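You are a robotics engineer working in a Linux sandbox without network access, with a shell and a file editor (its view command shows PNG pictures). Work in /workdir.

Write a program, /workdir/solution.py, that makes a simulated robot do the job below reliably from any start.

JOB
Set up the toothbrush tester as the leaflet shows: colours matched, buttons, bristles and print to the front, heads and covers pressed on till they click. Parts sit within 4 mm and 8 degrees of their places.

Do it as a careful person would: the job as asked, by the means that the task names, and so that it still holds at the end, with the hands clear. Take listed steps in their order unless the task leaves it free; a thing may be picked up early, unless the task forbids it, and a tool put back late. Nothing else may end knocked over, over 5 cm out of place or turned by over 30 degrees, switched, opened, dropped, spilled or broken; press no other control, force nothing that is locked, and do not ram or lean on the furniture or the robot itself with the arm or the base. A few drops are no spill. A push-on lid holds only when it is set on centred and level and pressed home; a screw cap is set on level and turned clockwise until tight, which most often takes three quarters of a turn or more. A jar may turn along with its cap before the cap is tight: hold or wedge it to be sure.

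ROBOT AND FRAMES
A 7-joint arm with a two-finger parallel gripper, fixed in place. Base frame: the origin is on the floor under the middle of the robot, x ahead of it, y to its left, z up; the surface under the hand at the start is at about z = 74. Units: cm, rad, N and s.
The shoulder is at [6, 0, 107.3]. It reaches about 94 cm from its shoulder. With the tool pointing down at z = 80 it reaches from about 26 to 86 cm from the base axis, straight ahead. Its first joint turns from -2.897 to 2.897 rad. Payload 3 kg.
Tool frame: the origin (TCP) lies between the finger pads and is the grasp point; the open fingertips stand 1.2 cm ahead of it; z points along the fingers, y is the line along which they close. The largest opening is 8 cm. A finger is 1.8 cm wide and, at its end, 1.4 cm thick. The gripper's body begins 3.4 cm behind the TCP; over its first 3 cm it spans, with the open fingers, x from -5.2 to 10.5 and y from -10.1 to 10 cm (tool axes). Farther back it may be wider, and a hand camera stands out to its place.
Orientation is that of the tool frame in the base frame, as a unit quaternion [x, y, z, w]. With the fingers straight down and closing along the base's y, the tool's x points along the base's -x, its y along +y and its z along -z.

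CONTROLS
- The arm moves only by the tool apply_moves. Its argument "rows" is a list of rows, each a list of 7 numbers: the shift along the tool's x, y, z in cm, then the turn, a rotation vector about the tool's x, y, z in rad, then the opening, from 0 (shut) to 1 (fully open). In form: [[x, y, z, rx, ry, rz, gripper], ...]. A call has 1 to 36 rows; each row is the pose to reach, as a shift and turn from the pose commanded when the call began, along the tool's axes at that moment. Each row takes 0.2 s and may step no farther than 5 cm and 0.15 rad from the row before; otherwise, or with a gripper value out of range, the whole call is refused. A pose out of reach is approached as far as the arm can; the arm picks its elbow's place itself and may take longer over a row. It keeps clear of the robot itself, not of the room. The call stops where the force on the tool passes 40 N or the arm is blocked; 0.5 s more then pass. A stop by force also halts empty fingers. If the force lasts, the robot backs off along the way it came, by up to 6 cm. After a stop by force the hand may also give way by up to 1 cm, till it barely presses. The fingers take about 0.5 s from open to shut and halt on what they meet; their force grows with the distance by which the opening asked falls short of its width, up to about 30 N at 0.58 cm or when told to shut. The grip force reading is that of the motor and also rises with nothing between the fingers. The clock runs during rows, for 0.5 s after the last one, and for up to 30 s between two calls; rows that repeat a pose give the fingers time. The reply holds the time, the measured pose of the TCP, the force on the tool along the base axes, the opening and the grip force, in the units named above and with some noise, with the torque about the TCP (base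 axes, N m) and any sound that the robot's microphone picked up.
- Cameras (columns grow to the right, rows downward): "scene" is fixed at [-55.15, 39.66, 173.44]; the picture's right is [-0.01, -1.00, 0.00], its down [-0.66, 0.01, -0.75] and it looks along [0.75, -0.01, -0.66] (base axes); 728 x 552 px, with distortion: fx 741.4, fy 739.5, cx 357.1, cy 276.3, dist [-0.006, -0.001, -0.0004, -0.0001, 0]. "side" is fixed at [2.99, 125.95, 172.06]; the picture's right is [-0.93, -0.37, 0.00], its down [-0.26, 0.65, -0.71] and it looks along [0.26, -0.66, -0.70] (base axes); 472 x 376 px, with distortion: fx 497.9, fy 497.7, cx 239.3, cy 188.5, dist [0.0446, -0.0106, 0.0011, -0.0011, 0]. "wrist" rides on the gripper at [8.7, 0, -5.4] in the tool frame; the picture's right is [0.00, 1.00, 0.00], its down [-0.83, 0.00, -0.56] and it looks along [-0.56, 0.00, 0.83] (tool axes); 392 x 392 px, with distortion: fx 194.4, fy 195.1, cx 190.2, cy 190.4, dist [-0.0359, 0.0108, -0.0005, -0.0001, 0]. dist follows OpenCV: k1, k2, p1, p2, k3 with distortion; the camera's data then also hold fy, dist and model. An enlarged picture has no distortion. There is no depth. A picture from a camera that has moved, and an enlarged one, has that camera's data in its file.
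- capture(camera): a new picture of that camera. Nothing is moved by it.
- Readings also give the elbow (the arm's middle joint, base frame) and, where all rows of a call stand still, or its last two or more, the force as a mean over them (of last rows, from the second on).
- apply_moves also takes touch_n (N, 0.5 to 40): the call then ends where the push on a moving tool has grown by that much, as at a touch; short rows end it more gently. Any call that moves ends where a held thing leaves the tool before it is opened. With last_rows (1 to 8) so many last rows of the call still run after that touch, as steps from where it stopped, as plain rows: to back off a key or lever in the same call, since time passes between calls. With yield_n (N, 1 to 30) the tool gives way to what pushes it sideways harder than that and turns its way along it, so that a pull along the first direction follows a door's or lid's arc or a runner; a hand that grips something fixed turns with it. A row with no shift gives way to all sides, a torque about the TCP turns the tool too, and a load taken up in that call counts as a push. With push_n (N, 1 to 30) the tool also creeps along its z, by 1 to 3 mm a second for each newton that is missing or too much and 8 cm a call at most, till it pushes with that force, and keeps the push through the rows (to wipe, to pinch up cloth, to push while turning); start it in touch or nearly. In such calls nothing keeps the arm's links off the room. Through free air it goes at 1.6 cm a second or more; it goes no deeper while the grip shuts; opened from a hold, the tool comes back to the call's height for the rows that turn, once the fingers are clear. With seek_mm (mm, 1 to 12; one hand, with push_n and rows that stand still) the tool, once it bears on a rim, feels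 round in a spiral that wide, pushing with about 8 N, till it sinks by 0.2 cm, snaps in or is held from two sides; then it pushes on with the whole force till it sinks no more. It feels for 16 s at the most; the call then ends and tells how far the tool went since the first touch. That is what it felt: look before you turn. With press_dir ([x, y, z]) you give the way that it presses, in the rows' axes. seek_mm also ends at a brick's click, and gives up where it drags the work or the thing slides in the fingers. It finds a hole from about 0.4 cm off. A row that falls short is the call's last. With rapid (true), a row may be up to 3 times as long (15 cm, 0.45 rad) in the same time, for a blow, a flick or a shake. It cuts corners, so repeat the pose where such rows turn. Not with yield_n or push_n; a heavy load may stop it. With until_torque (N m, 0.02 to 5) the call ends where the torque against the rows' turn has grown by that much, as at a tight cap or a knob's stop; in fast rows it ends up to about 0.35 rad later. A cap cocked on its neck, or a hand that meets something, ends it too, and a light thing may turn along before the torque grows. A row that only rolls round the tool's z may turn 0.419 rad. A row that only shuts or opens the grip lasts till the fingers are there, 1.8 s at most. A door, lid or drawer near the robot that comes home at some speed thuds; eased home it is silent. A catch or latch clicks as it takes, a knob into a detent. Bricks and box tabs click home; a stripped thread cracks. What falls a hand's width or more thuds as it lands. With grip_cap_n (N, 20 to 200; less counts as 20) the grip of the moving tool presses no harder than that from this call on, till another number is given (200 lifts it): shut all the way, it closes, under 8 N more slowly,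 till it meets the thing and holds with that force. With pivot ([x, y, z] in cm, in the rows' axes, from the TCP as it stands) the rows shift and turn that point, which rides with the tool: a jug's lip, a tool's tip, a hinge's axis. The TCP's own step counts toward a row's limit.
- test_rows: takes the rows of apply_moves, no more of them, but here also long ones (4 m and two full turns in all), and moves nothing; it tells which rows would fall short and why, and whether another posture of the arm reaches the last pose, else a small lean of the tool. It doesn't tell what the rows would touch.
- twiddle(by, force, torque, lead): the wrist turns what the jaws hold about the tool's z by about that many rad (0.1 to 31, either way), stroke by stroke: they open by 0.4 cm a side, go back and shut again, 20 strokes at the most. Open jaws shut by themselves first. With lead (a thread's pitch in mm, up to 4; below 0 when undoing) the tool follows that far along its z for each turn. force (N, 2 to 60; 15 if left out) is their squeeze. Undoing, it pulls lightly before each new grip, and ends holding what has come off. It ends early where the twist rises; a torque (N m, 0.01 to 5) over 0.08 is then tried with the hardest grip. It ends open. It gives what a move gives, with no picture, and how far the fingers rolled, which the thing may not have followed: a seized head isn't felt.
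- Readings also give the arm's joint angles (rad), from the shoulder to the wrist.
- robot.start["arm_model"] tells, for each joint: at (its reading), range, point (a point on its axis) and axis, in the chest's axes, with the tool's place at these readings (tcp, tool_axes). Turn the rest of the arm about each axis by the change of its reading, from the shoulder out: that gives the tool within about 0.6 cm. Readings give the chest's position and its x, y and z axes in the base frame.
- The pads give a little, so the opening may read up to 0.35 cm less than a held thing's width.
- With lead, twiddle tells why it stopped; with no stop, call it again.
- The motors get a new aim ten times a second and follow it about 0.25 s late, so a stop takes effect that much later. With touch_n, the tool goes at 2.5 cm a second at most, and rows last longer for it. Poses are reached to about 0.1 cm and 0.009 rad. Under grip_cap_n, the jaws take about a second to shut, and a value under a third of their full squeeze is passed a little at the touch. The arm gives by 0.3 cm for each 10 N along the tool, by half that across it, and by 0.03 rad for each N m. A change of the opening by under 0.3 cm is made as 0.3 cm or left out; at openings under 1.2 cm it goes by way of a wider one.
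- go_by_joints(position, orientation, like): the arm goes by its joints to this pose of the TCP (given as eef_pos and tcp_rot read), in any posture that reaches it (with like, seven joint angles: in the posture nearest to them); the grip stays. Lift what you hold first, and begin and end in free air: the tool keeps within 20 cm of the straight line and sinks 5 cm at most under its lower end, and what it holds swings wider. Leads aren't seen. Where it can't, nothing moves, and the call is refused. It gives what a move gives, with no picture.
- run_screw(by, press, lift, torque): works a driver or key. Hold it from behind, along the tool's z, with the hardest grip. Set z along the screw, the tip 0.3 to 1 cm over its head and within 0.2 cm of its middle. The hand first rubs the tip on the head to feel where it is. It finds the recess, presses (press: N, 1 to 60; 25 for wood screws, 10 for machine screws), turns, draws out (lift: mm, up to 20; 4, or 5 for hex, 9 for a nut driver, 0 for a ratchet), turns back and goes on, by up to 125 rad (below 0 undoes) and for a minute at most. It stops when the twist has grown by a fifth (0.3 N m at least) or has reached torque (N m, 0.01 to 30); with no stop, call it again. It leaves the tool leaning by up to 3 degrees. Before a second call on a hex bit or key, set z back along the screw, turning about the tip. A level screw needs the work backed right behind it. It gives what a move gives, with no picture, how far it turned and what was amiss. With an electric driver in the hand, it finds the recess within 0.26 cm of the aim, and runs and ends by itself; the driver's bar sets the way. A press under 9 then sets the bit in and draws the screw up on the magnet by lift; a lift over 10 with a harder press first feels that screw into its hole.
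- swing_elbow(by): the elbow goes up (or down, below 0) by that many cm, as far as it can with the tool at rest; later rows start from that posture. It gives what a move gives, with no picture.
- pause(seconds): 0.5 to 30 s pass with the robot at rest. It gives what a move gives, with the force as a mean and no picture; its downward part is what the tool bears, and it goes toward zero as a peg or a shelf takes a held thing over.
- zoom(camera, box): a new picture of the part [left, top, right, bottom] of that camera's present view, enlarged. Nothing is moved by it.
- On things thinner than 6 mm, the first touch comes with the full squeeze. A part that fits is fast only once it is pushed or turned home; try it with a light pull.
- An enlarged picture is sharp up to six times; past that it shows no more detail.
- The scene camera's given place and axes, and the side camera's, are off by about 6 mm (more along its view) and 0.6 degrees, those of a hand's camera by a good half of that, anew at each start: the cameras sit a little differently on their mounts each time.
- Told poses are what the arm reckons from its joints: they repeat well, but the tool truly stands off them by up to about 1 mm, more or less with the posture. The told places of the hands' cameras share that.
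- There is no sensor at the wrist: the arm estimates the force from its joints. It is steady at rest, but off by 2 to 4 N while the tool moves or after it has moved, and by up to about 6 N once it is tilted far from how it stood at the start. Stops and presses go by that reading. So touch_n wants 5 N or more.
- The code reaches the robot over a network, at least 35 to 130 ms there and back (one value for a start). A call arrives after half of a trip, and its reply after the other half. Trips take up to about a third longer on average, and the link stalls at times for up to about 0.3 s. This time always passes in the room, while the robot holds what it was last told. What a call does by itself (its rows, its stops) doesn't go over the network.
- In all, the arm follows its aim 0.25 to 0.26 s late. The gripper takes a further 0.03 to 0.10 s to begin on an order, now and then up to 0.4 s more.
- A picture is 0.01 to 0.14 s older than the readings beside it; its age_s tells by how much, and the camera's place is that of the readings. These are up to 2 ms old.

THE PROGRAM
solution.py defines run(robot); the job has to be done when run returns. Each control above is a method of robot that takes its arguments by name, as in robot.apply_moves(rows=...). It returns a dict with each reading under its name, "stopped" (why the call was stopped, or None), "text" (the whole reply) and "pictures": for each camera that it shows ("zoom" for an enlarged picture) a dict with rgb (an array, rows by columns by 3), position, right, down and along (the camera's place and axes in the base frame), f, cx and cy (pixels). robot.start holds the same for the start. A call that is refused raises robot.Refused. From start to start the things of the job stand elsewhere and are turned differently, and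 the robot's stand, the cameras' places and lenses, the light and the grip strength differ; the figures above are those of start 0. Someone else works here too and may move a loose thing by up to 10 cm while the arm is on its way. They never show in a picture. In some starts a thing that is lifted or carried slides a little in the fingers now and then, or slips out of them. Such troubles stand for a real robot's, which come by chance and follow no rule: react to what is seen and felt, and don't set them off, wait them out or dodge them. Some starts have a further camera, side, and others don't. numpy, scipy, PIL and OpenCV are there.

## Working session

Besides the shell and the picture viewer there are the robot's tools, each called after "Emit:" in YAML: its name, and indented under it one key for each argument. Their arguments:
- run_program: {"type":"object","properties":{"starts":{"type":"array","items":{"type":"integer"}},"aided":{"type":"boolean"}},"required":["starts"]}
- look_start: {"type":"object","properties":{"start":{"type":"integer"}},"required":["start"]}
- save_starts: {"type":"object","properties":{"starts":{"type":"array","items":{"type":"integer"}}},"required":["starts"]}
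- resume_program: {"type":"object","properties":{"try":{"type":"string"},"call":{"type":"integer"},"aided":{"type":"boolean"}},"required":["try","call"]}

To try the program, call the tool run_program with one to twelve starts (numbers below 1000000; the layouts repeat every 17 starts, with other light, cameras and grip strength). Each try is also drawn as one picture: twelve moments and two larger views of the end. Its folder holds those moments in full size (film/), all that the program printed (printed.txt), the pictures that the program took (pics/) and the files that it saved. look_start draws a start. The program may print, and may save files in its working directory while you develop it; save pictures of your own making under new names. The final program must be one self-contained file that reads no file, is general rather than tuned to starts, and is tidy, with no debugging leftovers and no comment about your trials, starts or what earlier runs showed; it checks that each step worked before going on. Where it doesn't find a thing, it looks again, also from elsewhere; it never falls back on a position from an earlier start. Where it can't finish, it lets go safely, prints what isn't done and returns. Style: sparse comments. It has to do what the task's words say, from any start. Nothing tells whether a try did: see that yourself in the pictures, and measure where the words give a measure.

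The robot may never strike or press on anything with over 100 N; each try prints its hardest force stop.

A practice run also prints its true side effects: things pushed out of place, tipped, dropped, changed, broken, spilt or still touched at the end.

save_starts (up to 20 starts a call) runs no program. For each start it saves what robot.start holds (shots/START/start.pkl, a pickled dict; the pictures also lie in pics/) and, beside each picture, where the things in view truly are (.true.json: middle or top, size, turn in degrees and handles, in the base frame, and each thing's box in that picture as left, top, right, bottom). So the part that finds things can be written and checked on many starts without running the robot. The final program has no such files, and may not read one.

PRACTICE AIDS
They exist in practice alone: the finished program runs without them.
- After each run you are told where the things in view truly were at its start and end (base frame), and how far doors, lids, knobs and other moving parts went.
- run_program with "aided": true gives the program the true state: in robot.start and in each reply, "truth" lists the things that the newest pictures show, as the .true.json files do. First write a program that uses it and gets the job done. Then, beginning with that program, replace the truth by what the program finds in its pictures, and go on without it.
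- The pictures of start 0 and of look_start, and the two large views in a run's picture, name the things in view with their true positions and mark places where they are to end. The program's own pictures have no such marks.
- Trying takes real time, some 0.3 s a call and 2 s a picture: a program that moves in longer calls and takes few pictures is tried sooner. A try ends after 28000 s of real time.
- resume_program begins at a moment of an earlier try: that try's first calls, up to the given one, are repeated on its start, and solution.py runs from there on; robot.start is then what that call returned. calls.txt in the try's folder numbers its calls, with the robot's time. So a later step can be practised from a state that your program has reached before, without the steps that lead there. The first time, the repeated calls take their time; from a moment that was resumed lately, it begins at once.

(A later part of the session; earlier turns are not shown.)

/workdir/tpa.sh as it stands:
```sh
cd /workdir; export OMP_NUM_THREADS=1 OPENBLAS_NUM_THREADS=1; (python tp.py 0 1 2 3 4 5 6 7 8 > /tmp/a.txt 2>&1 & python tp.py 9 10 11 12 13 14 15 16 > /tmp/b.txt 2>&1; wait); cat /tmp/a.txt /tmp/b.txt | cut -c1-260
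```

```bash
cd /workdir && sh tpa.sh | cut -d' ' -f1,3- > /tmp/new.txt;  diff /tmp/old.txt /tmp/new.txt; awk 'length>120{print FILENAME": "FNR": "length}' src/*.py
```

```text
3c3
< 2 wcra gap2.6 scar[9,0.00] DOWN[ 39. -12.] RE[9,0.97] SURVEY | the tester is set up
---
> 2 wcra gap2.2 bcov gap3.8 scar[9,0.00] DOWN[ 39. -12.] RE[9,0.97] SURVEY | the tester is set up
7c7
< 6 tcov gap4.0 scar[9,0.00] DOWN[-24. -12.] RE[9,0.97] SURVEY | the tester is set up
---
> 6 scar[9,0.00] DOWN[-24. -12.] RE[9,0.97] SURVEY | the tester is set up
9,10c9,10
< 8 DOWN[-24. -12.] DOWN[-15. -12.] DOWN[-33. -12.] wcra t0.55 gap2.9 DOWN[  0. -12.] scar[9,0.97] SURVEY | the tester is set up
< 9 tcov gap3.3 scar[9,0.00] DOWN[ 36. -12.] RE[9,0.97] SURVEY | the tester is set up
---
> 8 DOWN[-24. -12.] DOWN[-15. -12.] DOWN[-33. -12.] wcra t0.55 gap2.9 DOWN[  6. -12.] scar[9,0.97] SURVEY | the tester is set up
> 9 tcov gap3.3 pcov gap3.1 bcov gap3.7 scar[9,0.00] DOWN[ 36. -12.] RE[9,0.97] SURVEY | the tester is set up
16c16
< 15 wcra gap2.9 tcov gap3.9 DRAGpink cover scar[9,0.00] DOWN[-21. -12.] RE[9,0.97] SURVEY | the tester is set up
---
> 15 wcra gap2.9 DRAGpink cover scar[9,0.00] DOWN[-21. -12.] RE[9,0.97] SURVEY | the tester is set up
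```

```bash
cd /workdir && cat mk.sh && sh mk.sh && wc -l solution.py src/*.py
```

```text
cd /workdir; cat src/*.py dev.py $1 > solution.py; python -m pyflakes solution.py 2>/dev/null | grep -v "redefinition\|imported but"; python -c "import ast;ast.parse(open('/workdir/solution.py').read())"
  2161 solution.py
   121 src/1_geo.py
   125 src/2_shapes.py
   212 src/3_see.py
   344 src/4_find.py
   150 src/5_arm.py
    66 src/6_eye.py
   404 src/7_plan.py
   633 src/8_job.py
  4216 total
```

Emit:
run_program:
  starts: [400,401,402,403,404,405,406,407]
  aided: true

```text
start 400: the program ran to its end; ended at 740 s after 432 calls; force stops 0; side effects: none; picture: runs/039_start400/film.png
truly, at the start (base frame, cm): brush cradle middle [58.2, 2.1, 75.6], turned -127.0 degrees; teal toothbrush handle middle [52.7, -15.4, 82.0], turned -119.0 degrees; brush cradle middle [36.6, -14.7, 75.6], turned 108.0 degrees; pink toothbrush handle middle [49.7, -20.9, 82.0], turned -119.0 degrees; brush cradle middle [64.8, -29.3, 75.6], turned 52.0 degrees; black toothbrush handle middle [55.7, -10.0, 82.0], turned -119.0 degrees; back card middle [31.5, -63.3, 81.4], turned -137.0 degrees; teal brush head middle [15.5, -61.4, 78.7], turned -126.0 degrees; teal head cover middle [18.0, -36.9, 75.0], turned -104.0 degrees; pink brush head middle [22.0, -52.5, 78.7], turned -126.0 degrees; pink head cover middle [15.4, -47.5, 75.0], turned 25.0 degrees; black brush head middle [18.8, -57.0, 78.7], turned -126.0 degrees; black head cover middle [18.6, -28.4, 75.0], turned -13.0 degrees; handle holder middle [52.7, -15.4, 75.7], turned -119.0 degrees
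truly, at the end (base frame, cm): brush cradle middle [30.1, -41.1, 77.9], turned -135.0 degrees; teal toothbrush handle middle [41.1, -30.1, 85.9], turned -135.0 degrees; brush cradle middle [35.5, -35.6, 77.9], turned 45.0 degrees; pink toothbrush handle middle [35.5, -35.6, 85.9], turned -135.0 degrees; brush cradle middle [41.1, -30.1, 77.9], turned 45.0 degrees; black toothbrush handle middle [30.1, -41.1, 85.9], turned -135.0 degrees; back card middle [39.5, -39.5, 82.2], turned -135.0 degrees; teal brush head middle [41.0, -30.0, 95.0], turned -135.0 degrees; teal head cover middle [40.9, -29.9, 97.6], turned -136.0 degrees; pink brush head middle [35.4, -35.5, 95.0], turned -135.0 degrees; pink head cover middle [35.3, -35.3, 97.6], turned 44.0 degrees; black brush head middle [30.0, -41.0, 95.0], turned -136.0 degrees; black head cover middle [29.9, -40.9, 97.6], turned -136.0 degrees; head holder middle [18.8, -57.1, 75.3], turned -126.0 degrees; poster holder middle [31.5, -63.3, 75.3], turned -137.0 degrees

start 401: the program ran to its end; ended at 1160 s after 697 calls; force stops 0; side effects: tb card on the floor; picture: runs/039_start401/film.png
truly, at the start (base frame, cm): brush cradle middle [11.2, 62.0, 75.6], turned -68.0 degrees; teal toothbrush handle middle [17.4, 72.3, 82.0], turned -39.0 degrees; brush cradle middle [-3.7, 70.5, 75.6], turned 47.0 degrees; pink toothbrush handle middle [22.3, 68.4, 82.0], turned -39.0 degrees; brush cradle middle [20.1, 47.1, 75.6], turned 154.0 degrees; black toothbrush handle middle [12.6, 76.2, 82.0], turned -39.0 degrees; back card middle [61.7, 38.8, 81.4], turned -45.0 degrees; teal brush head middle [57.1, 27.9, 78.7], turned -42.0 degrees; teal head cover middle [43.0, 31.5, 75.0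], turned -55.0 degrees; pink brush head middle [49.0, 35.3, 78.7], turned -42.0 degrees; pink head cover middle [51.3, 18.6, 75.0], turned -13.0 degrees; black brush head middle [53.1, 31.6, 78.7], turned -42.0 degrees; black head cover middle [38.3, 28.4, 75.0], turned 107.0 degrees; tester plinth middle [36.4, 50.6, 75.5], turned -45.0 degrees; handle holder middle [17.4, 72.3, 75.7], turned -39.0 degrees
truly, at the end (base frame, cm): brush cradle middle [35.5, 49.8, 77.9], turned -45.0 degrees; teal toothbrush handle middle [30.0, 55.3, 85.9], turned -45.0 degrees; brush cradle middle [41.1, 44.3, 77.9], turned -45.0 degrees; pink toothbrush handle middle [35.5, 49.8, 85.9], turned -45.0 degrees; brush cradle middle [30.0, 55.3, 77.9], turned 135.0 degrees; black toothbrush handle middle [41.1, 44.3, 85.9], turned -45.0 degrees; back card middle [56.5, -6.7, 0.1], turned -60.0 degrees; teal brush head middle [30.0, 55.2, 95.0], turned -45.0 degrees; teal head cover middle [29.8, 55.1, 97.6], turned -45.0 degrees; pink brush head middle [35.5, 49.7, 95.0], turned -45.0 degrees; pink head cover middle [35.3, 49.6, 97.6], turned -134.0 degrees; black brush head middle [41.0, 44.2, 95.0], turned -45.0 degrees; black head cover middle [40.8, 44.1, 97.6], turned 135.0 degrees; tester plinth middle [36.4, 50.6, 75.5], turned -45.0 degrees; handle holder middle [17.4, 72.3, 75.7], turned -39.0 degrees

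start 402: the program ran to its end; ended at 785 s after 470 calls; force stops 0; side effects: none; picture: runs/039_start402/film.png
truly, at the start (base frame, cm): brush cradle middle [4.9, 63.4, 75.6], turned -144.0 degrees; teal toothbrush handle middle [28.7, 66.2, 82.0], turned -15.0 degrees; brush cradle middle [35.9, 25.1, 75.6], turned 38.0 degrees; pink toothbrush handle middle [34.7, 64.6, 82.0], turned -15.0 degrees; brush cradle middle [16.1, 58.5, 75.6], turned 137.0 degrees; black toothbrush handle middle [22.7, 67.7, 82.0], turned -15.0 degrees; back card middle [70.7, 28.4, 81.4], turned -41.0 degrees; teal brush head middle [64.4, 14.6, 78.7], turned -53.0 degrees; teal head cover middle [51.3, 12.9, 75.0], turned -109.0 degrees; pink brush head middle [57.8, 23.4, 78.7], turned -53.0 degrees; pink head cover middle [54.9, 6.8, 75.0], turned -59.0 degrees; black brush head middle [61.1, 19.0, 78.7], turned -53.0 degrees; black head cover middle [50.8, 26.8, 75.0], turned -77.0 degrees; head holder middle [61.2, 19.1, 75.3], turned -53.0 degrees; poster holder middle [70.7, 28.4, 75.3], turned -41.0 degrees
truly, at the end (base frame, cm): brush cradle middle [44.7, 33.6, 77.9], turned 135.0 degrees; teal toothbrush handle middle [33.6, 44.7, 85.9], turned -45.0 degrees; brush cradle middle [33.6, 44.7, 77.9], turned 135.0 degrees; pink toothbrush handle middle [39.0, 39.1, 85.9], turned -45.0 degrees; brush cradle middle [39.1, 39.1, 77.9], turned -45.0 degrees; black toothbrush handle middle [44.7, 33.6, 85.9], turned -45.0 degrees; back card middle [43.1, 43.0, 82.2], turned -45.0 degrees; teal brush head middle [33.5, 44.6, 95.0], turned -45.0 degrees; teal head cover middle [33.4, 44.5, 97.6], turned -45.0 degrees; pink brush head middle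 [39.0, 39.0, 95.0], turned -45.0 degrees; pink head cover middle [38.8, 38.9, 97.6], turned -46.0 degrees; black brush head middle [44.6, 33.5, 95.0], turned -45.0 degrees; black head cover middle [44.5, 33.4, 97.6], turned 45.0 degrees; head holder middle [61.2, 19.1, 75.3], turned -53.0 degrees; poster holder middle [70.7, 28.4, 75.3], turned -41.0 degrees

start 403: the program ran to its end; ended at 732 s after 435 calls; force stops 0; side effects: none; picture: runs/039_start403/film.png
truly, at the start (base frame, cm): brush cradle middle [8.6, 60.2, 75.6], turned -11.0 degrees; teal toothbrush handle middle [24.9, 52.3, 82.0], turned -34.0 degrees; brush cradle middle [22.6, 41.5, 75.6], turned -147.0 degrees; pink toothbrush handle middle [30.0, 48.9, 82.0], turned -34.0 degrees; brush cradle middle [33.7, 22.7, 75.6], turned 13.0 degrees; black toothbrush handle middle [19.7, 55.8, 82.0], turned -34.0 degrees; back card middle [72.0, 18.5, 81.4], turned -33.0 degrees; teal brush head middle [64.4, 7.9, 78.7], turned -56.0 degrees; teal head cover middle [53.4, 5.5, 75.0], turned -33.0 degrees; pink brush head middle [58.3, 17.0, 78.7], turned -56.0 degrees; pink head cover middle [45.2, 10.1, 75.0], turned -9.0 degrees; black brush head middle [61.4, 12.4, 78.7], turned -56.0 degrees; black head cover middle [52.4, 22.3, 75.0], turned -22.0 degrees; tester plinth middle [43.5, 36.4, 75.5], turned -45.0 degrees; head holder middle [61.5, 12.5, 75.3], turned -56.0 degrees
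truly, at the end (base frame, cm): brush cradle middle [48.2, 30.0, 77.9], turned -45.0 degrees; teal toothbrush handle middle [37.1, 41.2, 85.9], turned -45.0 degrees; brush cradle middle [37.1, 41.1, 77.9], turned -45.0 degrees; pink toothbrush handle middle [42.7, 35.6, 85.9], turned -45.0 degrees; brush cradle middle [42.7, 35.6, 77.9], turned -45.0 degrees; black toothbrush handle middle [48.2, 30.0, 85.9], turned -45.0 degrees; back card middle [46.9, 39.8, 82.2], turned -45.0 degrees; teal brush head middle [37.0, 41.1, 95.0], turned -45.0 degrees; teal head cover middle [36.9, 41.0, 97.6], turned -45.0 degrees; pink brush head middle [42.6, 35.5, 95.0], turned -45.0 degrees; pink head cover middle [42.5, 35.4, 97.6], turned 45.0 degrees; black brush head middle [48.1, 29.9, 95.0], turned -44.0 degrees; black head cover middle [48.0, 29.8, 97.6], turned 135.0 degrees; head holder middle [61.5, 12.5, 75.3], turned -56.0 degrees; poster holder middle [72.0, 18.5, 75.3], turned -33.0 degrees

start 404: the program ran to its end; ended at 1160 s after 655 calls; force stops 0; side effects: none; picture: runs/039_start404/film.png
truly, at the start (base frame, cm): brush cradle middle [18.6, 55.3, 75.6], turned -180.0 degrees; teal toothbrush handle middle [41.3, 63.8, 82.0], turned -45.0 degrees; brush cradle middle [18.3, 65.6, 75.6], turned -47.0 degrees; pink toothbrush handle middle [45.7, 59.4, 82.0], turned -45.0 degrees; brush cradle middle [56.9, 53.8, 75.6], turned -109.0 degrees; black toothbrush handle middle [36.9, 68.2, 82.0], turned -45.0 degrees; back card middle [81.7, 27.2, 81.4], turned -73.0 degrees; teal brush head middle [72.4, 16.7, 78.7], turned -49.0 degrees; teal head cover middle [54.0, 12.2, 75.0], turned -79.0 degrees; pink brush head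 middle [65.1, 25.0, 78.7], turned -49.0 degrees; pink head cover middle [64.2, 2.7, 75.0], turned -16.0 degrees; black brush head middle [68.7, 20.9, 78.7], turned -49.0 degrees; black head cover middle [56.2, 24.3, 75.0], turned -25.0 degrees; tester plinth middle [54.1, 40.0, 75.5], turned -45.0 degrees; head holder middle [68.8, 20.9, 75.3], turned -49.0 degrees; handle holder middle [41.3, 63.8, 75.7], turned -45.0 degrees
truly, at the end (base frame, cm): brush cradle middle [53.3, 39.1, 77.9], turned 135.0 degrees; teal toothbrush handle middle [47.7, 44.7, 85.9], turned -45.0 degrees; brush cradle middle [58.8, 33.6, 77.9], turned 135.0 degrees; pink toothbrush handle middle [53.3, 39.1, 85.9], turned -45.0 degrees; brush cradle middle [47.8, 44.6, 77.9], turned 135.0 degrees; black toothbrush handle middle [58.8, 33.6, 85.9], turned -45.0 degrees; back card middle [57.5, 43.4, 82.2], turned -45.0 degrees; teal brush head middle [47.7, 44.6, 95.0], turned -45.0 degrees; teal head cover middle [47.5, 44.5, 97.6], turned -135.0 degrees; pink brush head middle [53.2, 39.0, 95.0], turned -45.0 degrees; pink head cover middle [53.1, 38.9, 97.6], turned 134.0 degrees; black brush head middle [58.7, 33.5, 95.0], turned -45.0 degrees; black head cover middle [58.6, 33.4, 97.6], turned -45.0 degrees; head holder middle [68.8, 20.9, 75.3], turned -49.0 degrees; poster holder middle [79.0, 26.4, 75.3], turned -73.0 degrees

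start 405: the program ran to its end; ended at 746 s after 445 calls; force stops 0; side effects: none; picture: runs/039_start405/film.png
truly, at the start (base frame, cm): brush cradle middle [38.2, -11.8, 75.6], turned -19.0 degrees; teal toothbrush handle middle [48.2, -26.5, 82.0], turned -171.0 degrees; brush cradle middle [40.2, -50.4, 75.6], turned -151.0 degrees; pink toothbrush handle middle [42.1, -27.4, 82.0], turned -171.0 degrees; brush cradle middle [48.2, -45.6, 75.6], turned -121.0 degrees; black toothbrush handle middle [54.3, -25.5, 82.0], turned -171.0 degrees; back card middle [16.1, -66.5, 81.4], turned -126.0 degrees; teal brush head middle [1.8, -60.2, 78.7], turned -150.0 degrees; teal head cover middle [-0.3, -51.4, 75.0], turned -169.0 degrees; pink brush head middle [11.3, -54.8, 78.7], turned -150.0 degrees; pink head cover middle [-1.3, -67.2, 75.0], turned -145.0 degrees; black brush head middle [6.6, -57.5, 78.7], turned -150.0 degrees; black head cover middle [10.3, -37.7, 75.0], turned -126.0 degrees; tester plinth middle [29.3, -43.5, 75.5], turned -135.0 degrees; head holder middle [6.6, -57.6, 75.3], turned -150.0 degrees; poster holder middle [16.1, -66.5, 75.3], turned -126.0 degrees
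truly, at the end (base frame, cm): brush cradle middle [23.0, -48.2, 77.9], turned -135.0 degrees; teal toothbrush handle middle [34.1, -37.2, 85.9], turned -135.0 degrees; brush cradle middle [28.5, -42.7, 77.9], turned 45.0 degrees; pink toothbrush handle middle [28.5, -42.7, 85.9], turned -135.0 degrees; brush cradle middle [34.0, -37.2, 77.9], turned -135.0 degrees; black toothbrush handle middle [23.0, -48.1, 85.9], turned -135.0 degrees; back card middle [32.6, -46.8, 82.2], turned -135.0 degrees; teal brush head middle [34.0, -37.1, 95.0], turned -135.0 degrees; teal head cover middle [33.9, -36.9, 97.6], turned 45.0 degrees; pink brush head middle [28.4, -42.6, 95.0], turned -135.0 degrees; pink head cover middle [28.3, -42.5, 97.6], turned -45.0 degrees; black brush head middle [22.9, -48.0, 95.0], turned -135.0 degrees; black head cover middle [22.8, -47.9, 97.6], turned 135.0 degrees; head holder middle [6.6, -57.6, 75.3], turned -150.0 degrees; poster holder middle [16.1, -66.5, 75.3], turned -126.0 degrees

start 406: the program ran to its end; ended at 840 s after 470 calls; force stops 0; side effects: none; picture: runs/039_start406/film.png
truly, at the start (base frame, cm): brush cradle middle [19.2, 59.6, 75.6], turned -54.0 degrees; teal toothbrush handle middle [28.8, 67.0, 82.0], turned -40.0 degrees; brush cradle middle [38.4, 69.7, 75.6], turned 24.0 degrees; pink toothbrush handle middle [33.6, 63.0, 82.0], turned -40.0 degrees; brush cradle middle [26.1, 48.5, 75.6], turned 124.0 degrees; black toothbrush handle middle [24.0, 70.9, 82.0], turned -40.0 degrees; back card middle [73.9, 28.1, 81.4], turned -54.0 degrees; teal brush head middle [66.5, 22.0, 78.7], turned -42.0 degrees; teal head cover middle [53.1, 18.7, 75.0], turned 141.0 degrees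; pink brush head middle [58.3, 29.3, 78.7], turned -42.0 degrees; pink head cover middle [70.6, 17.7, 75.0], turned -30.0 degrees; black brush head middle [62.4, 25.7, 78.7], turned -42.0 degrees; black head cover middle [48.3, 19.5, 75.0], turned -69.0 degrees; tester plinth middle [47.0, 47.0, 75.5], turned -45.0 degrees; handle holder middle [28.8, 67.0, 75.7], turned -40.0 degrees
truly, at the end (base frame, cm): brush cradle middle [51.7, 40.7, 77.9], turned -45.0 degrees; teal toothbrush handle middle [40.6, 51.8, 85.9], turned -45.0 degrees; brush cradle middle [40.6, 51.8, 77.9], turned -45.0 degrees; pink toothbrush handle middle [46.2, 46.3, 85.9], turned -45.0 degrees; brush cradle middle [46.2, 46.2, 77.9], turned 135.0 degrees; black toothbrush handle middle [51.7, 40.8, 85.9], turned -45.0 degrees; back card middle [50.4, 50.4, 82.2], turned -45.0 degrees; teal brush head middle [40.6, 51.7, 95.0], turned -44.0 degrees; teal head cover middle [40.4, 51.6, 97.6], turned -44.0 degrees; pink brush head middle [46.1, 46.2, 95.0], turned -45.0 degrees; pink head cover middle [46.0, 46.1, 97.6], turned -45.0 degrees; black brush head middle [51.6, 40.7, 95.0], turned -45.0 degrees; black head cover middle [51.5, 40.5, 97.6], turned -45.0 degrees; head holder middle [62.6, 25.7, 75.3], turned -42.0 degrees; poster holder middle [73.9, 28.1, 75.3], turned -54.0 degrees

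start 407: the program ran to its end; ended at 679 s after 413 calls; force stops 0; side effects: none; picture: runs/039_start407/film.png
truly, at the start (base frame, cm): brush cradle middle [21.7, 56.8, 75.6], turned -38.0 degrees; teal toothbrush handle middle [32.6, 61.2, 82.0], turned -39.0 degrees; brush cradle middle [57.8, 52.1, 75.6], turned 178.0 degrees; pink toothbrush handle middle [37.4, 57.3, 82.0], turned -39.0 degrees; brush cradle middle [37.6, 35.4, 75.6], turned 85.0 degrees; black toothbrush handle middle [27.7, 65.0, 82.0], turned -39.0 degrees; back card middle [78.1, 34.9, 81.4], turned -42.0 degrees; teal brush head middle [72.3, 16.9, 78.7], turned -28.0 degrees; teal head cover middle [53.8, 24.7, 75.0], turned -90.0 degrees; pink brush head middle [62.7, 22.2, 78.7], turned -28.0 degrees; pink head cover middle [62.0, 12.6, 75.0], turned -71.0 degrees; black brush head middle [67.5, 19.5, 78.7], turned -28.0 degrees; black head cover middle [43.2, 24.8, 75.0], turned -18.0 degrees; handle holder middle [32.6, 61.2, 75.7], turned -39.0 degrees
truly, at the end (base frame, cm): brush cradle middle [55.2, 37.2, 77.9], turned -45.0 degrees; teal toothbrush handle middle [44.2, 48.2, 85.9], turned -45.0 degrees; brush cradle middle [44.2, 48.2, 77.9], turned -45.0 degrees; pink toothbrush handle middle [49.8, 42.7, 85.9], turned -46.0 degrees; brush cradle middle [49.8, 42.7, 77.9], turned 135.0 degrees; black toothbrush handle middle [55.2, 37.2, 85.9], turned -45.0 degrees; back card middle [54.0, 46.9, 82.2], turned -45.0 degrees; teal brush head middle [44.1, 48.1, 95.0], turned -45.0 degrees; teal head cover middle [44.0, 48.0, 97.6], turned -134.0 degrees; pink brush head middle [49.7, 42.6, 95.0], turned -45.0 degrees; pink head cover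 middle [49.5, 42.5, 97.6], turned -44.0 degrees; black brush head middle [55.1, 37.1, 95.0], turned -45.0 degrees; black head cover middle [55.0, 37.0, 97.6], turned 44.0 degrees; head holder middle [67.6, 19.7, 75.3], turned -28.0 degrees; poster holder middle [78.1, 34.9, 75.3], turned -42.0 degrees
```

```bash
cd /workdir; cat runs/039_start401/printed.txt | cut -c1-220 | tail -70; echo ------; cat runs/039_start404/printed.txt | cut -c1-220 | tail -60
```

```text
------
```

View /workdir/runs/039_start401/film.png

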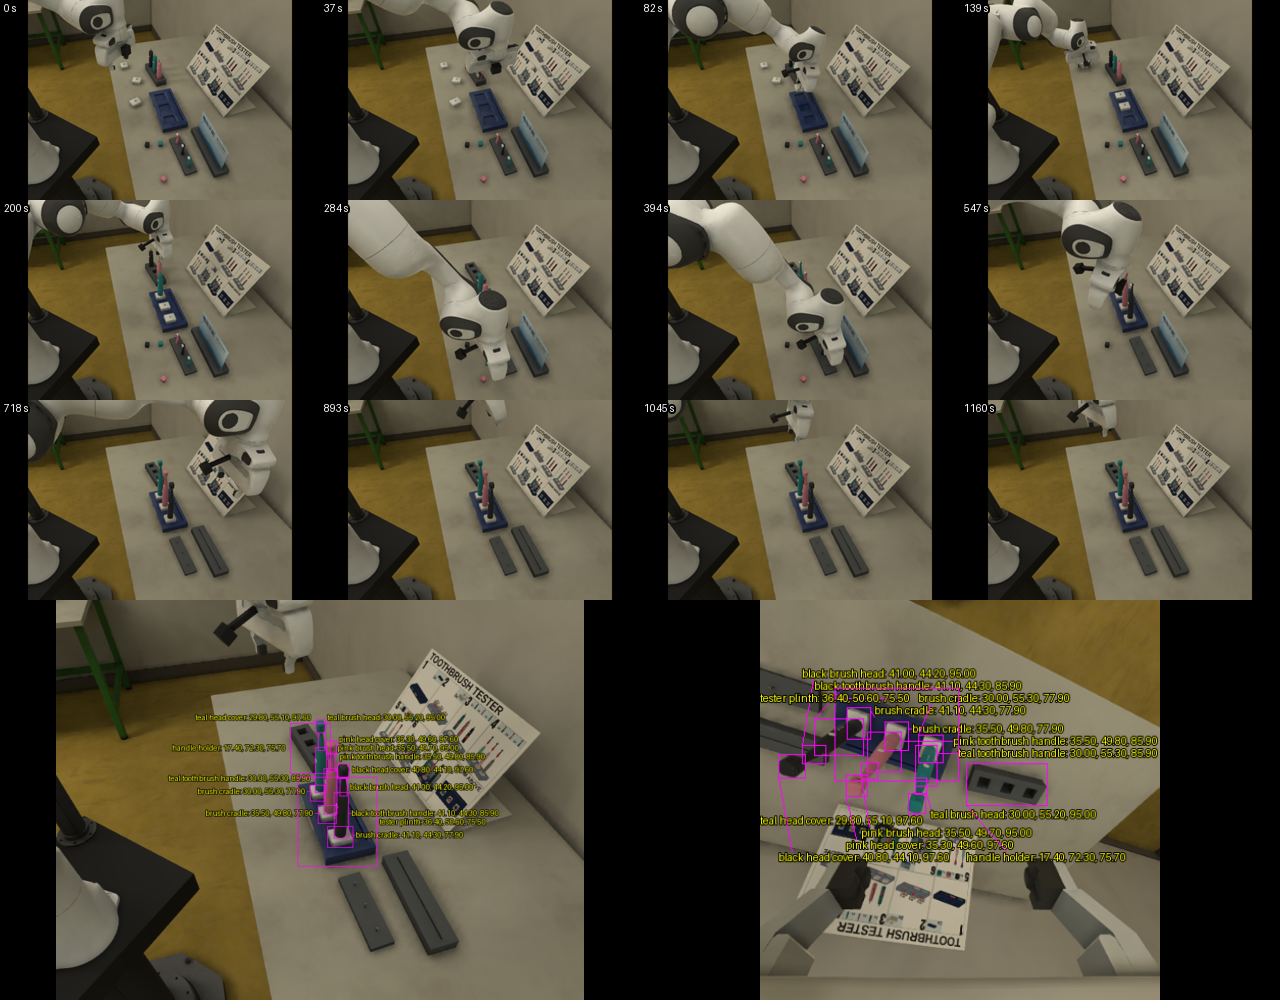

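```bash
cd /workdir && ls runs/039_start401 runs/039_start401/film; cat lg.sh; cat dev.py | head -120
```

```text
runs/039_start401:
calls.txt
film
film.png
log.pkl
out.txt
pics
printed.txt
q.pkl
solution.py

runs/039_start401/film:
00_0s.png
01_37s.png
02_82s.png
03_139s.png
04_200s.png
05_284s.png
06_394s.png
07_547s.png
08_718s.png
09_893s.png
10_1045s.png
11_1160s.png
# short log of a run
for d in runs/$1*; do echo "== $d"; grep -v "^  sight.*True\|^  held True\|^  short\|^  grasp\|^  stock  \|TOUCH\|snap$\|^  push True\|^MOUNT \|^TAKE\|^  CONFIRMED\|^  calibrate\|^  limbs gap [1-9][0-9]\|^  limbs gap [4-9]\|examined err.*tilt 0\.[0-9].0 \|^REGRIP\|^MOUNT_CARD\|^SET_DOWN card\|is set up" $d/out.txt | cut -c1-${2:-170} | head -${3:-25}; done

# ---- development harness
import sys, pickle, traceback, time as _time
_run=run
def _tt(tr):
    KIND={'brush cradle':('cradle','white'),'back card':('card','sky'),'tester plinth':('plinth','blue'),'leaflet':('leaflet','white')}
    out=[]
    for t in tr:
        n=t['name']; w=n.split(); kind,ink=KIND.get(n) or ((n,'grey') if 'holder' in n else (w[-1],w[0])); out.append((kind,ink,t))
    return out
def run(robot):
    global fit
    sys.stdout=open('out.txt','w',buffering=1); np.set_printoptions(precision=2,suppress=True,linewidth=200)
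    S=dict(truth=[],n=0,t=0,views=[],fits=[],last={},q=[])
    def uv(p):
        T=S['job'].plinth.T; return None if T is None else apply(inverse(T),p).round(1)
    S['uv']=uv
    class R:
        start=robot.start; Refused=robot.Refused
        def __getattr__(self,name):
            f=getattr(robot,name)
            def g(**k):
                if name=='apply_moves' and 'job' in S and globals().get('meddle'): meddle(S,k)
                r=f(**k); S['n']+=1; S['t']=r.get('time_s',S['t']); S['text']=r.get('text','') if name=='apply_moves' else S.get('text','')
                if 'joint angles' in r and name!='zoom': S['q'].append((S['n'],r['joint angles'],r['eef_pos'],r['tcp_rot']))
                if r.get('truth'):
                    S['truth']=_tt(r['truth'])
                    for kind,ink,t in S['truth']:
                        if kind=='cradle': continue
                        o=S['last'].get(t['name']); S['last'][t['name']]=t
                        if o and 'job' in S and not (S['job'].held and (S['job'].held.kind,S['job'].held.ink)==(kind,ink)) and norm(np.array(o['centre'])-t['centre'])>0.8: print(f"   !! {t['name']} {o['centre']} {o['yaw']} -> {t['centre']} {t['yaw']} tilt {t['tilt']} uv {uv(t['centre'])}")
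                if name=='apply_moves' and (r['stopped'] or r.get('heard')): print(f"   [{S['n']}] {({a:b for a,b in k.items() if a not in ('rows','press_dir')})} uv {uv(r['eef_pos'])} F {r['force']} op {r['opening']} {str(r['stopped'])[8:].split(';')[0].replace('the force on the tool changed by as much as was asked','TOUCH')} {r.get('heard','')}")
                return r
            return g
    z0=Eye.zoom
    def zoom(self,*a,**k):
        v=z0(self,*a,**k); v.id=len(S['views']); v.truth=S['truth']; v.call=S['n']
        S['views'].append(dict(rgb=v.rgb.astype(np.uint8),f=v.f,cx=v.centre[0],cy=v.centre[1],tool=v.tool,at=self.arm.at.copy(),camera=v.camera,opening=self.arm.opening,truth=S['truth'],call=S['n'])); return v
    Eye.zoom=zoom
    f0=fit
    def fit(views,thing,T,slack,reach,others=(),frame=None):
        r=f0(views,thing,T,slack,reach,others,frame)
        S['fits'].append(dict(views=[v.id for v in views],kind=thing.kind,ink=thing.ink,T0=T,T=r.T,share=r.share,slack=slack,reach=reach,frame=frame,others=[(o.kind,o.ink,o.T) for o in others if o is not thing and o.kind!='fingers']))
        return r
    def err(thing,T=None):
        T=thing.T if T is None else T
        if T is None: return 'None'
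        c=[t for k,i,t in S['truth'] if (k,i)==(thing.kind,thing.ink)]
        m=apply(T,(thing.shape.vertices.min(0)+thing.shape.vertices.max(0))/2)
        if not c: return f'{m}'
        t=min(c,key=lambda t:norm(t['centre']-m)); per={'cradle':np.pi,'cover':np.pi/2}.get(thing.kind,2*np.pi)
        return f"err {m-t['centre']} yaw {np.degrees(wrap(yaw_of(T)-np.radians(t['yaw']),per)):.1f} tilt {np.degrees(angle(T[:3,2],Z)):.1f}/{t['tilt']}"
    def bad(thing):
        c=[t for k,i,t in S['truth'] if (k,i)==(thing.kind,thing.ink)]
        return c and min(norm((t['centre']-thing.middle())[:2]) for t in c)>0.6
    def trace(cls,name,after=None,before=None):
        f=getattr(cls,name)
        def g(self,*a,**k):
            if before: print(before(self,*a))
            n=len(S['fits']); r=f(self,*a,**k)
            if after: print(after(self,r,*a),'share %.2f v%s'%(max([x['share'] for x in S['fits'][n:]]),S['fits'][-1]['views'][-1]) if len(S['fits'])>n else '')
            return r
        setattr(cls,name,g)
    trace(Table,'take_stock',lambda s,r,*a:'  stock '+'; '.join(f'{t.name} {err(t)}' for t in [*s.holders.values(),*s.parts] if not t.done and (t.T is None or bad(t))))
    trace(Job,'sight',lambda s,r,t,*a:f'  sight {t.name} {r} {err(t)}')
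    trace(Job,'sight_held',lambda s,r:f"  held {r} op {s.arm.opening} slip {(s.grip@S['grip0'])[:3,3]} {np.degrees(rotvec(s.grip@S['grip0']))} {err(s.held)}")
    def took(s,r,p,*a):
        S['grip0']=g=inverse(s.grip); return f'  grasp {g[:3,3]} yaw {np.degrees(twist_of(g)):.0f} lean {angle(g[:3,2],-Z):.2f} opening {s.arm.opening}'
    trace(Job,'take',took,lambda s,p,*a:f"TAKE {p.name} call {S['n']} t {S['t']}")
    for nm in ('mount','mount_card','set_down','regrip','press_top','drag','free','straighten','slide'): trace(Job,nm,None,lambda s,p,*a,nm=nm:f"{nm.upper()} {p.name} call {S['n']} t {S['t']}")
    trace(Job,'push',lambda s,r,*a:f'  push {r} F {s.arm.force} short {s.short_of(s.held) if s.held else 0:.2f}')
    trace(Job,'examine',lambda s,r,p:f'  examined {err(p)} up {p.T[2,:3]} uv {uv(p.middle())}')
    trace(Job,'confirm',lambda s,r,p,*a:f'  {"CONFIRMED" if p.done else "UNSEATED"} {p.name} {err(p)}')
    trace(Eye,'calibrate',lambda s,r,*a:f'  calibrate {r:.2f} {s.mount[:3,3]-CAMERA[:3,3]} {np.degrees(rotvec(inverse(CAMERA)@s.mount))} {err(a[1])}')
    trace(Job,'survey',None,lambda s:f"SURVEY call {S['n']}")
    th0=Arm.through
    def through(self,st,*a,**k):
        r=th0(self,st,*a,**k)
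        if not r:
            o=inverse(self.at)@st[-1]; 'left the tool' in S['text'] or print('  !! fell short',S['n'],o[:3,3],rotvec(o),'q',self.joints,'model',self.solve(st[-1]),S['text'][-120:].replace('\n',' '))
        return r
    Arm.through=through
    tk0=Job.lift
    def lift(self,p,g):
        a=self.arm; m=a.solve(a.at); Sf=self.planner.surfaces(p); c,rad=a.limbs(a.joints); gap=(cdist(c,Sf).min(1)-rad).min()
        dev=-1 if m is None else norm(c-a.limbs(m)[0])[:4].max()
        if gap<3.5 or not 0<=dev<1.2: print(f'  limbs gap {gap:.1f} dev {dev:.1f} q {a.joints}')
        tk0(self,p,g); S['grip0']=inverse(self.grip)
    Job.lift=lift
    at0=Job.attempt
    def attempt(self,step,*a):
        def w(*a):
            try: step(*a)
            except (ValueError,cv2.error,robot.Refused): traceback.print_exc(file=sys.stdout); raise
        return at0(self,w,*a)
    Job.attempt=attempt
    i0=Job.__init__
    def init(self,r): S['job']=self; i0(self,r)
    Job.__init__=init
    try: (globals().get('experiment') or _run)(R())
    except Exception: traceback.print_exc(file=sys.stdout)
    if 'job' not in S: sys.stdout.close(); sys.stdout=sys.__stdout__; print(open('out.txt').read()); return
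    j=S['job']; print('END calls',S['n'],'t',S['t'],'done',sum(p.done for p in j.table.parts))
    pickle.dump(S['q'],open('q.pkl','wb'))
    pickle.dump((S['views'],S['fits'],j.eye.mount),open('log.pkl','wb'))
    sys.stdout.close(); sys.stdout=sys.__stdout__
```

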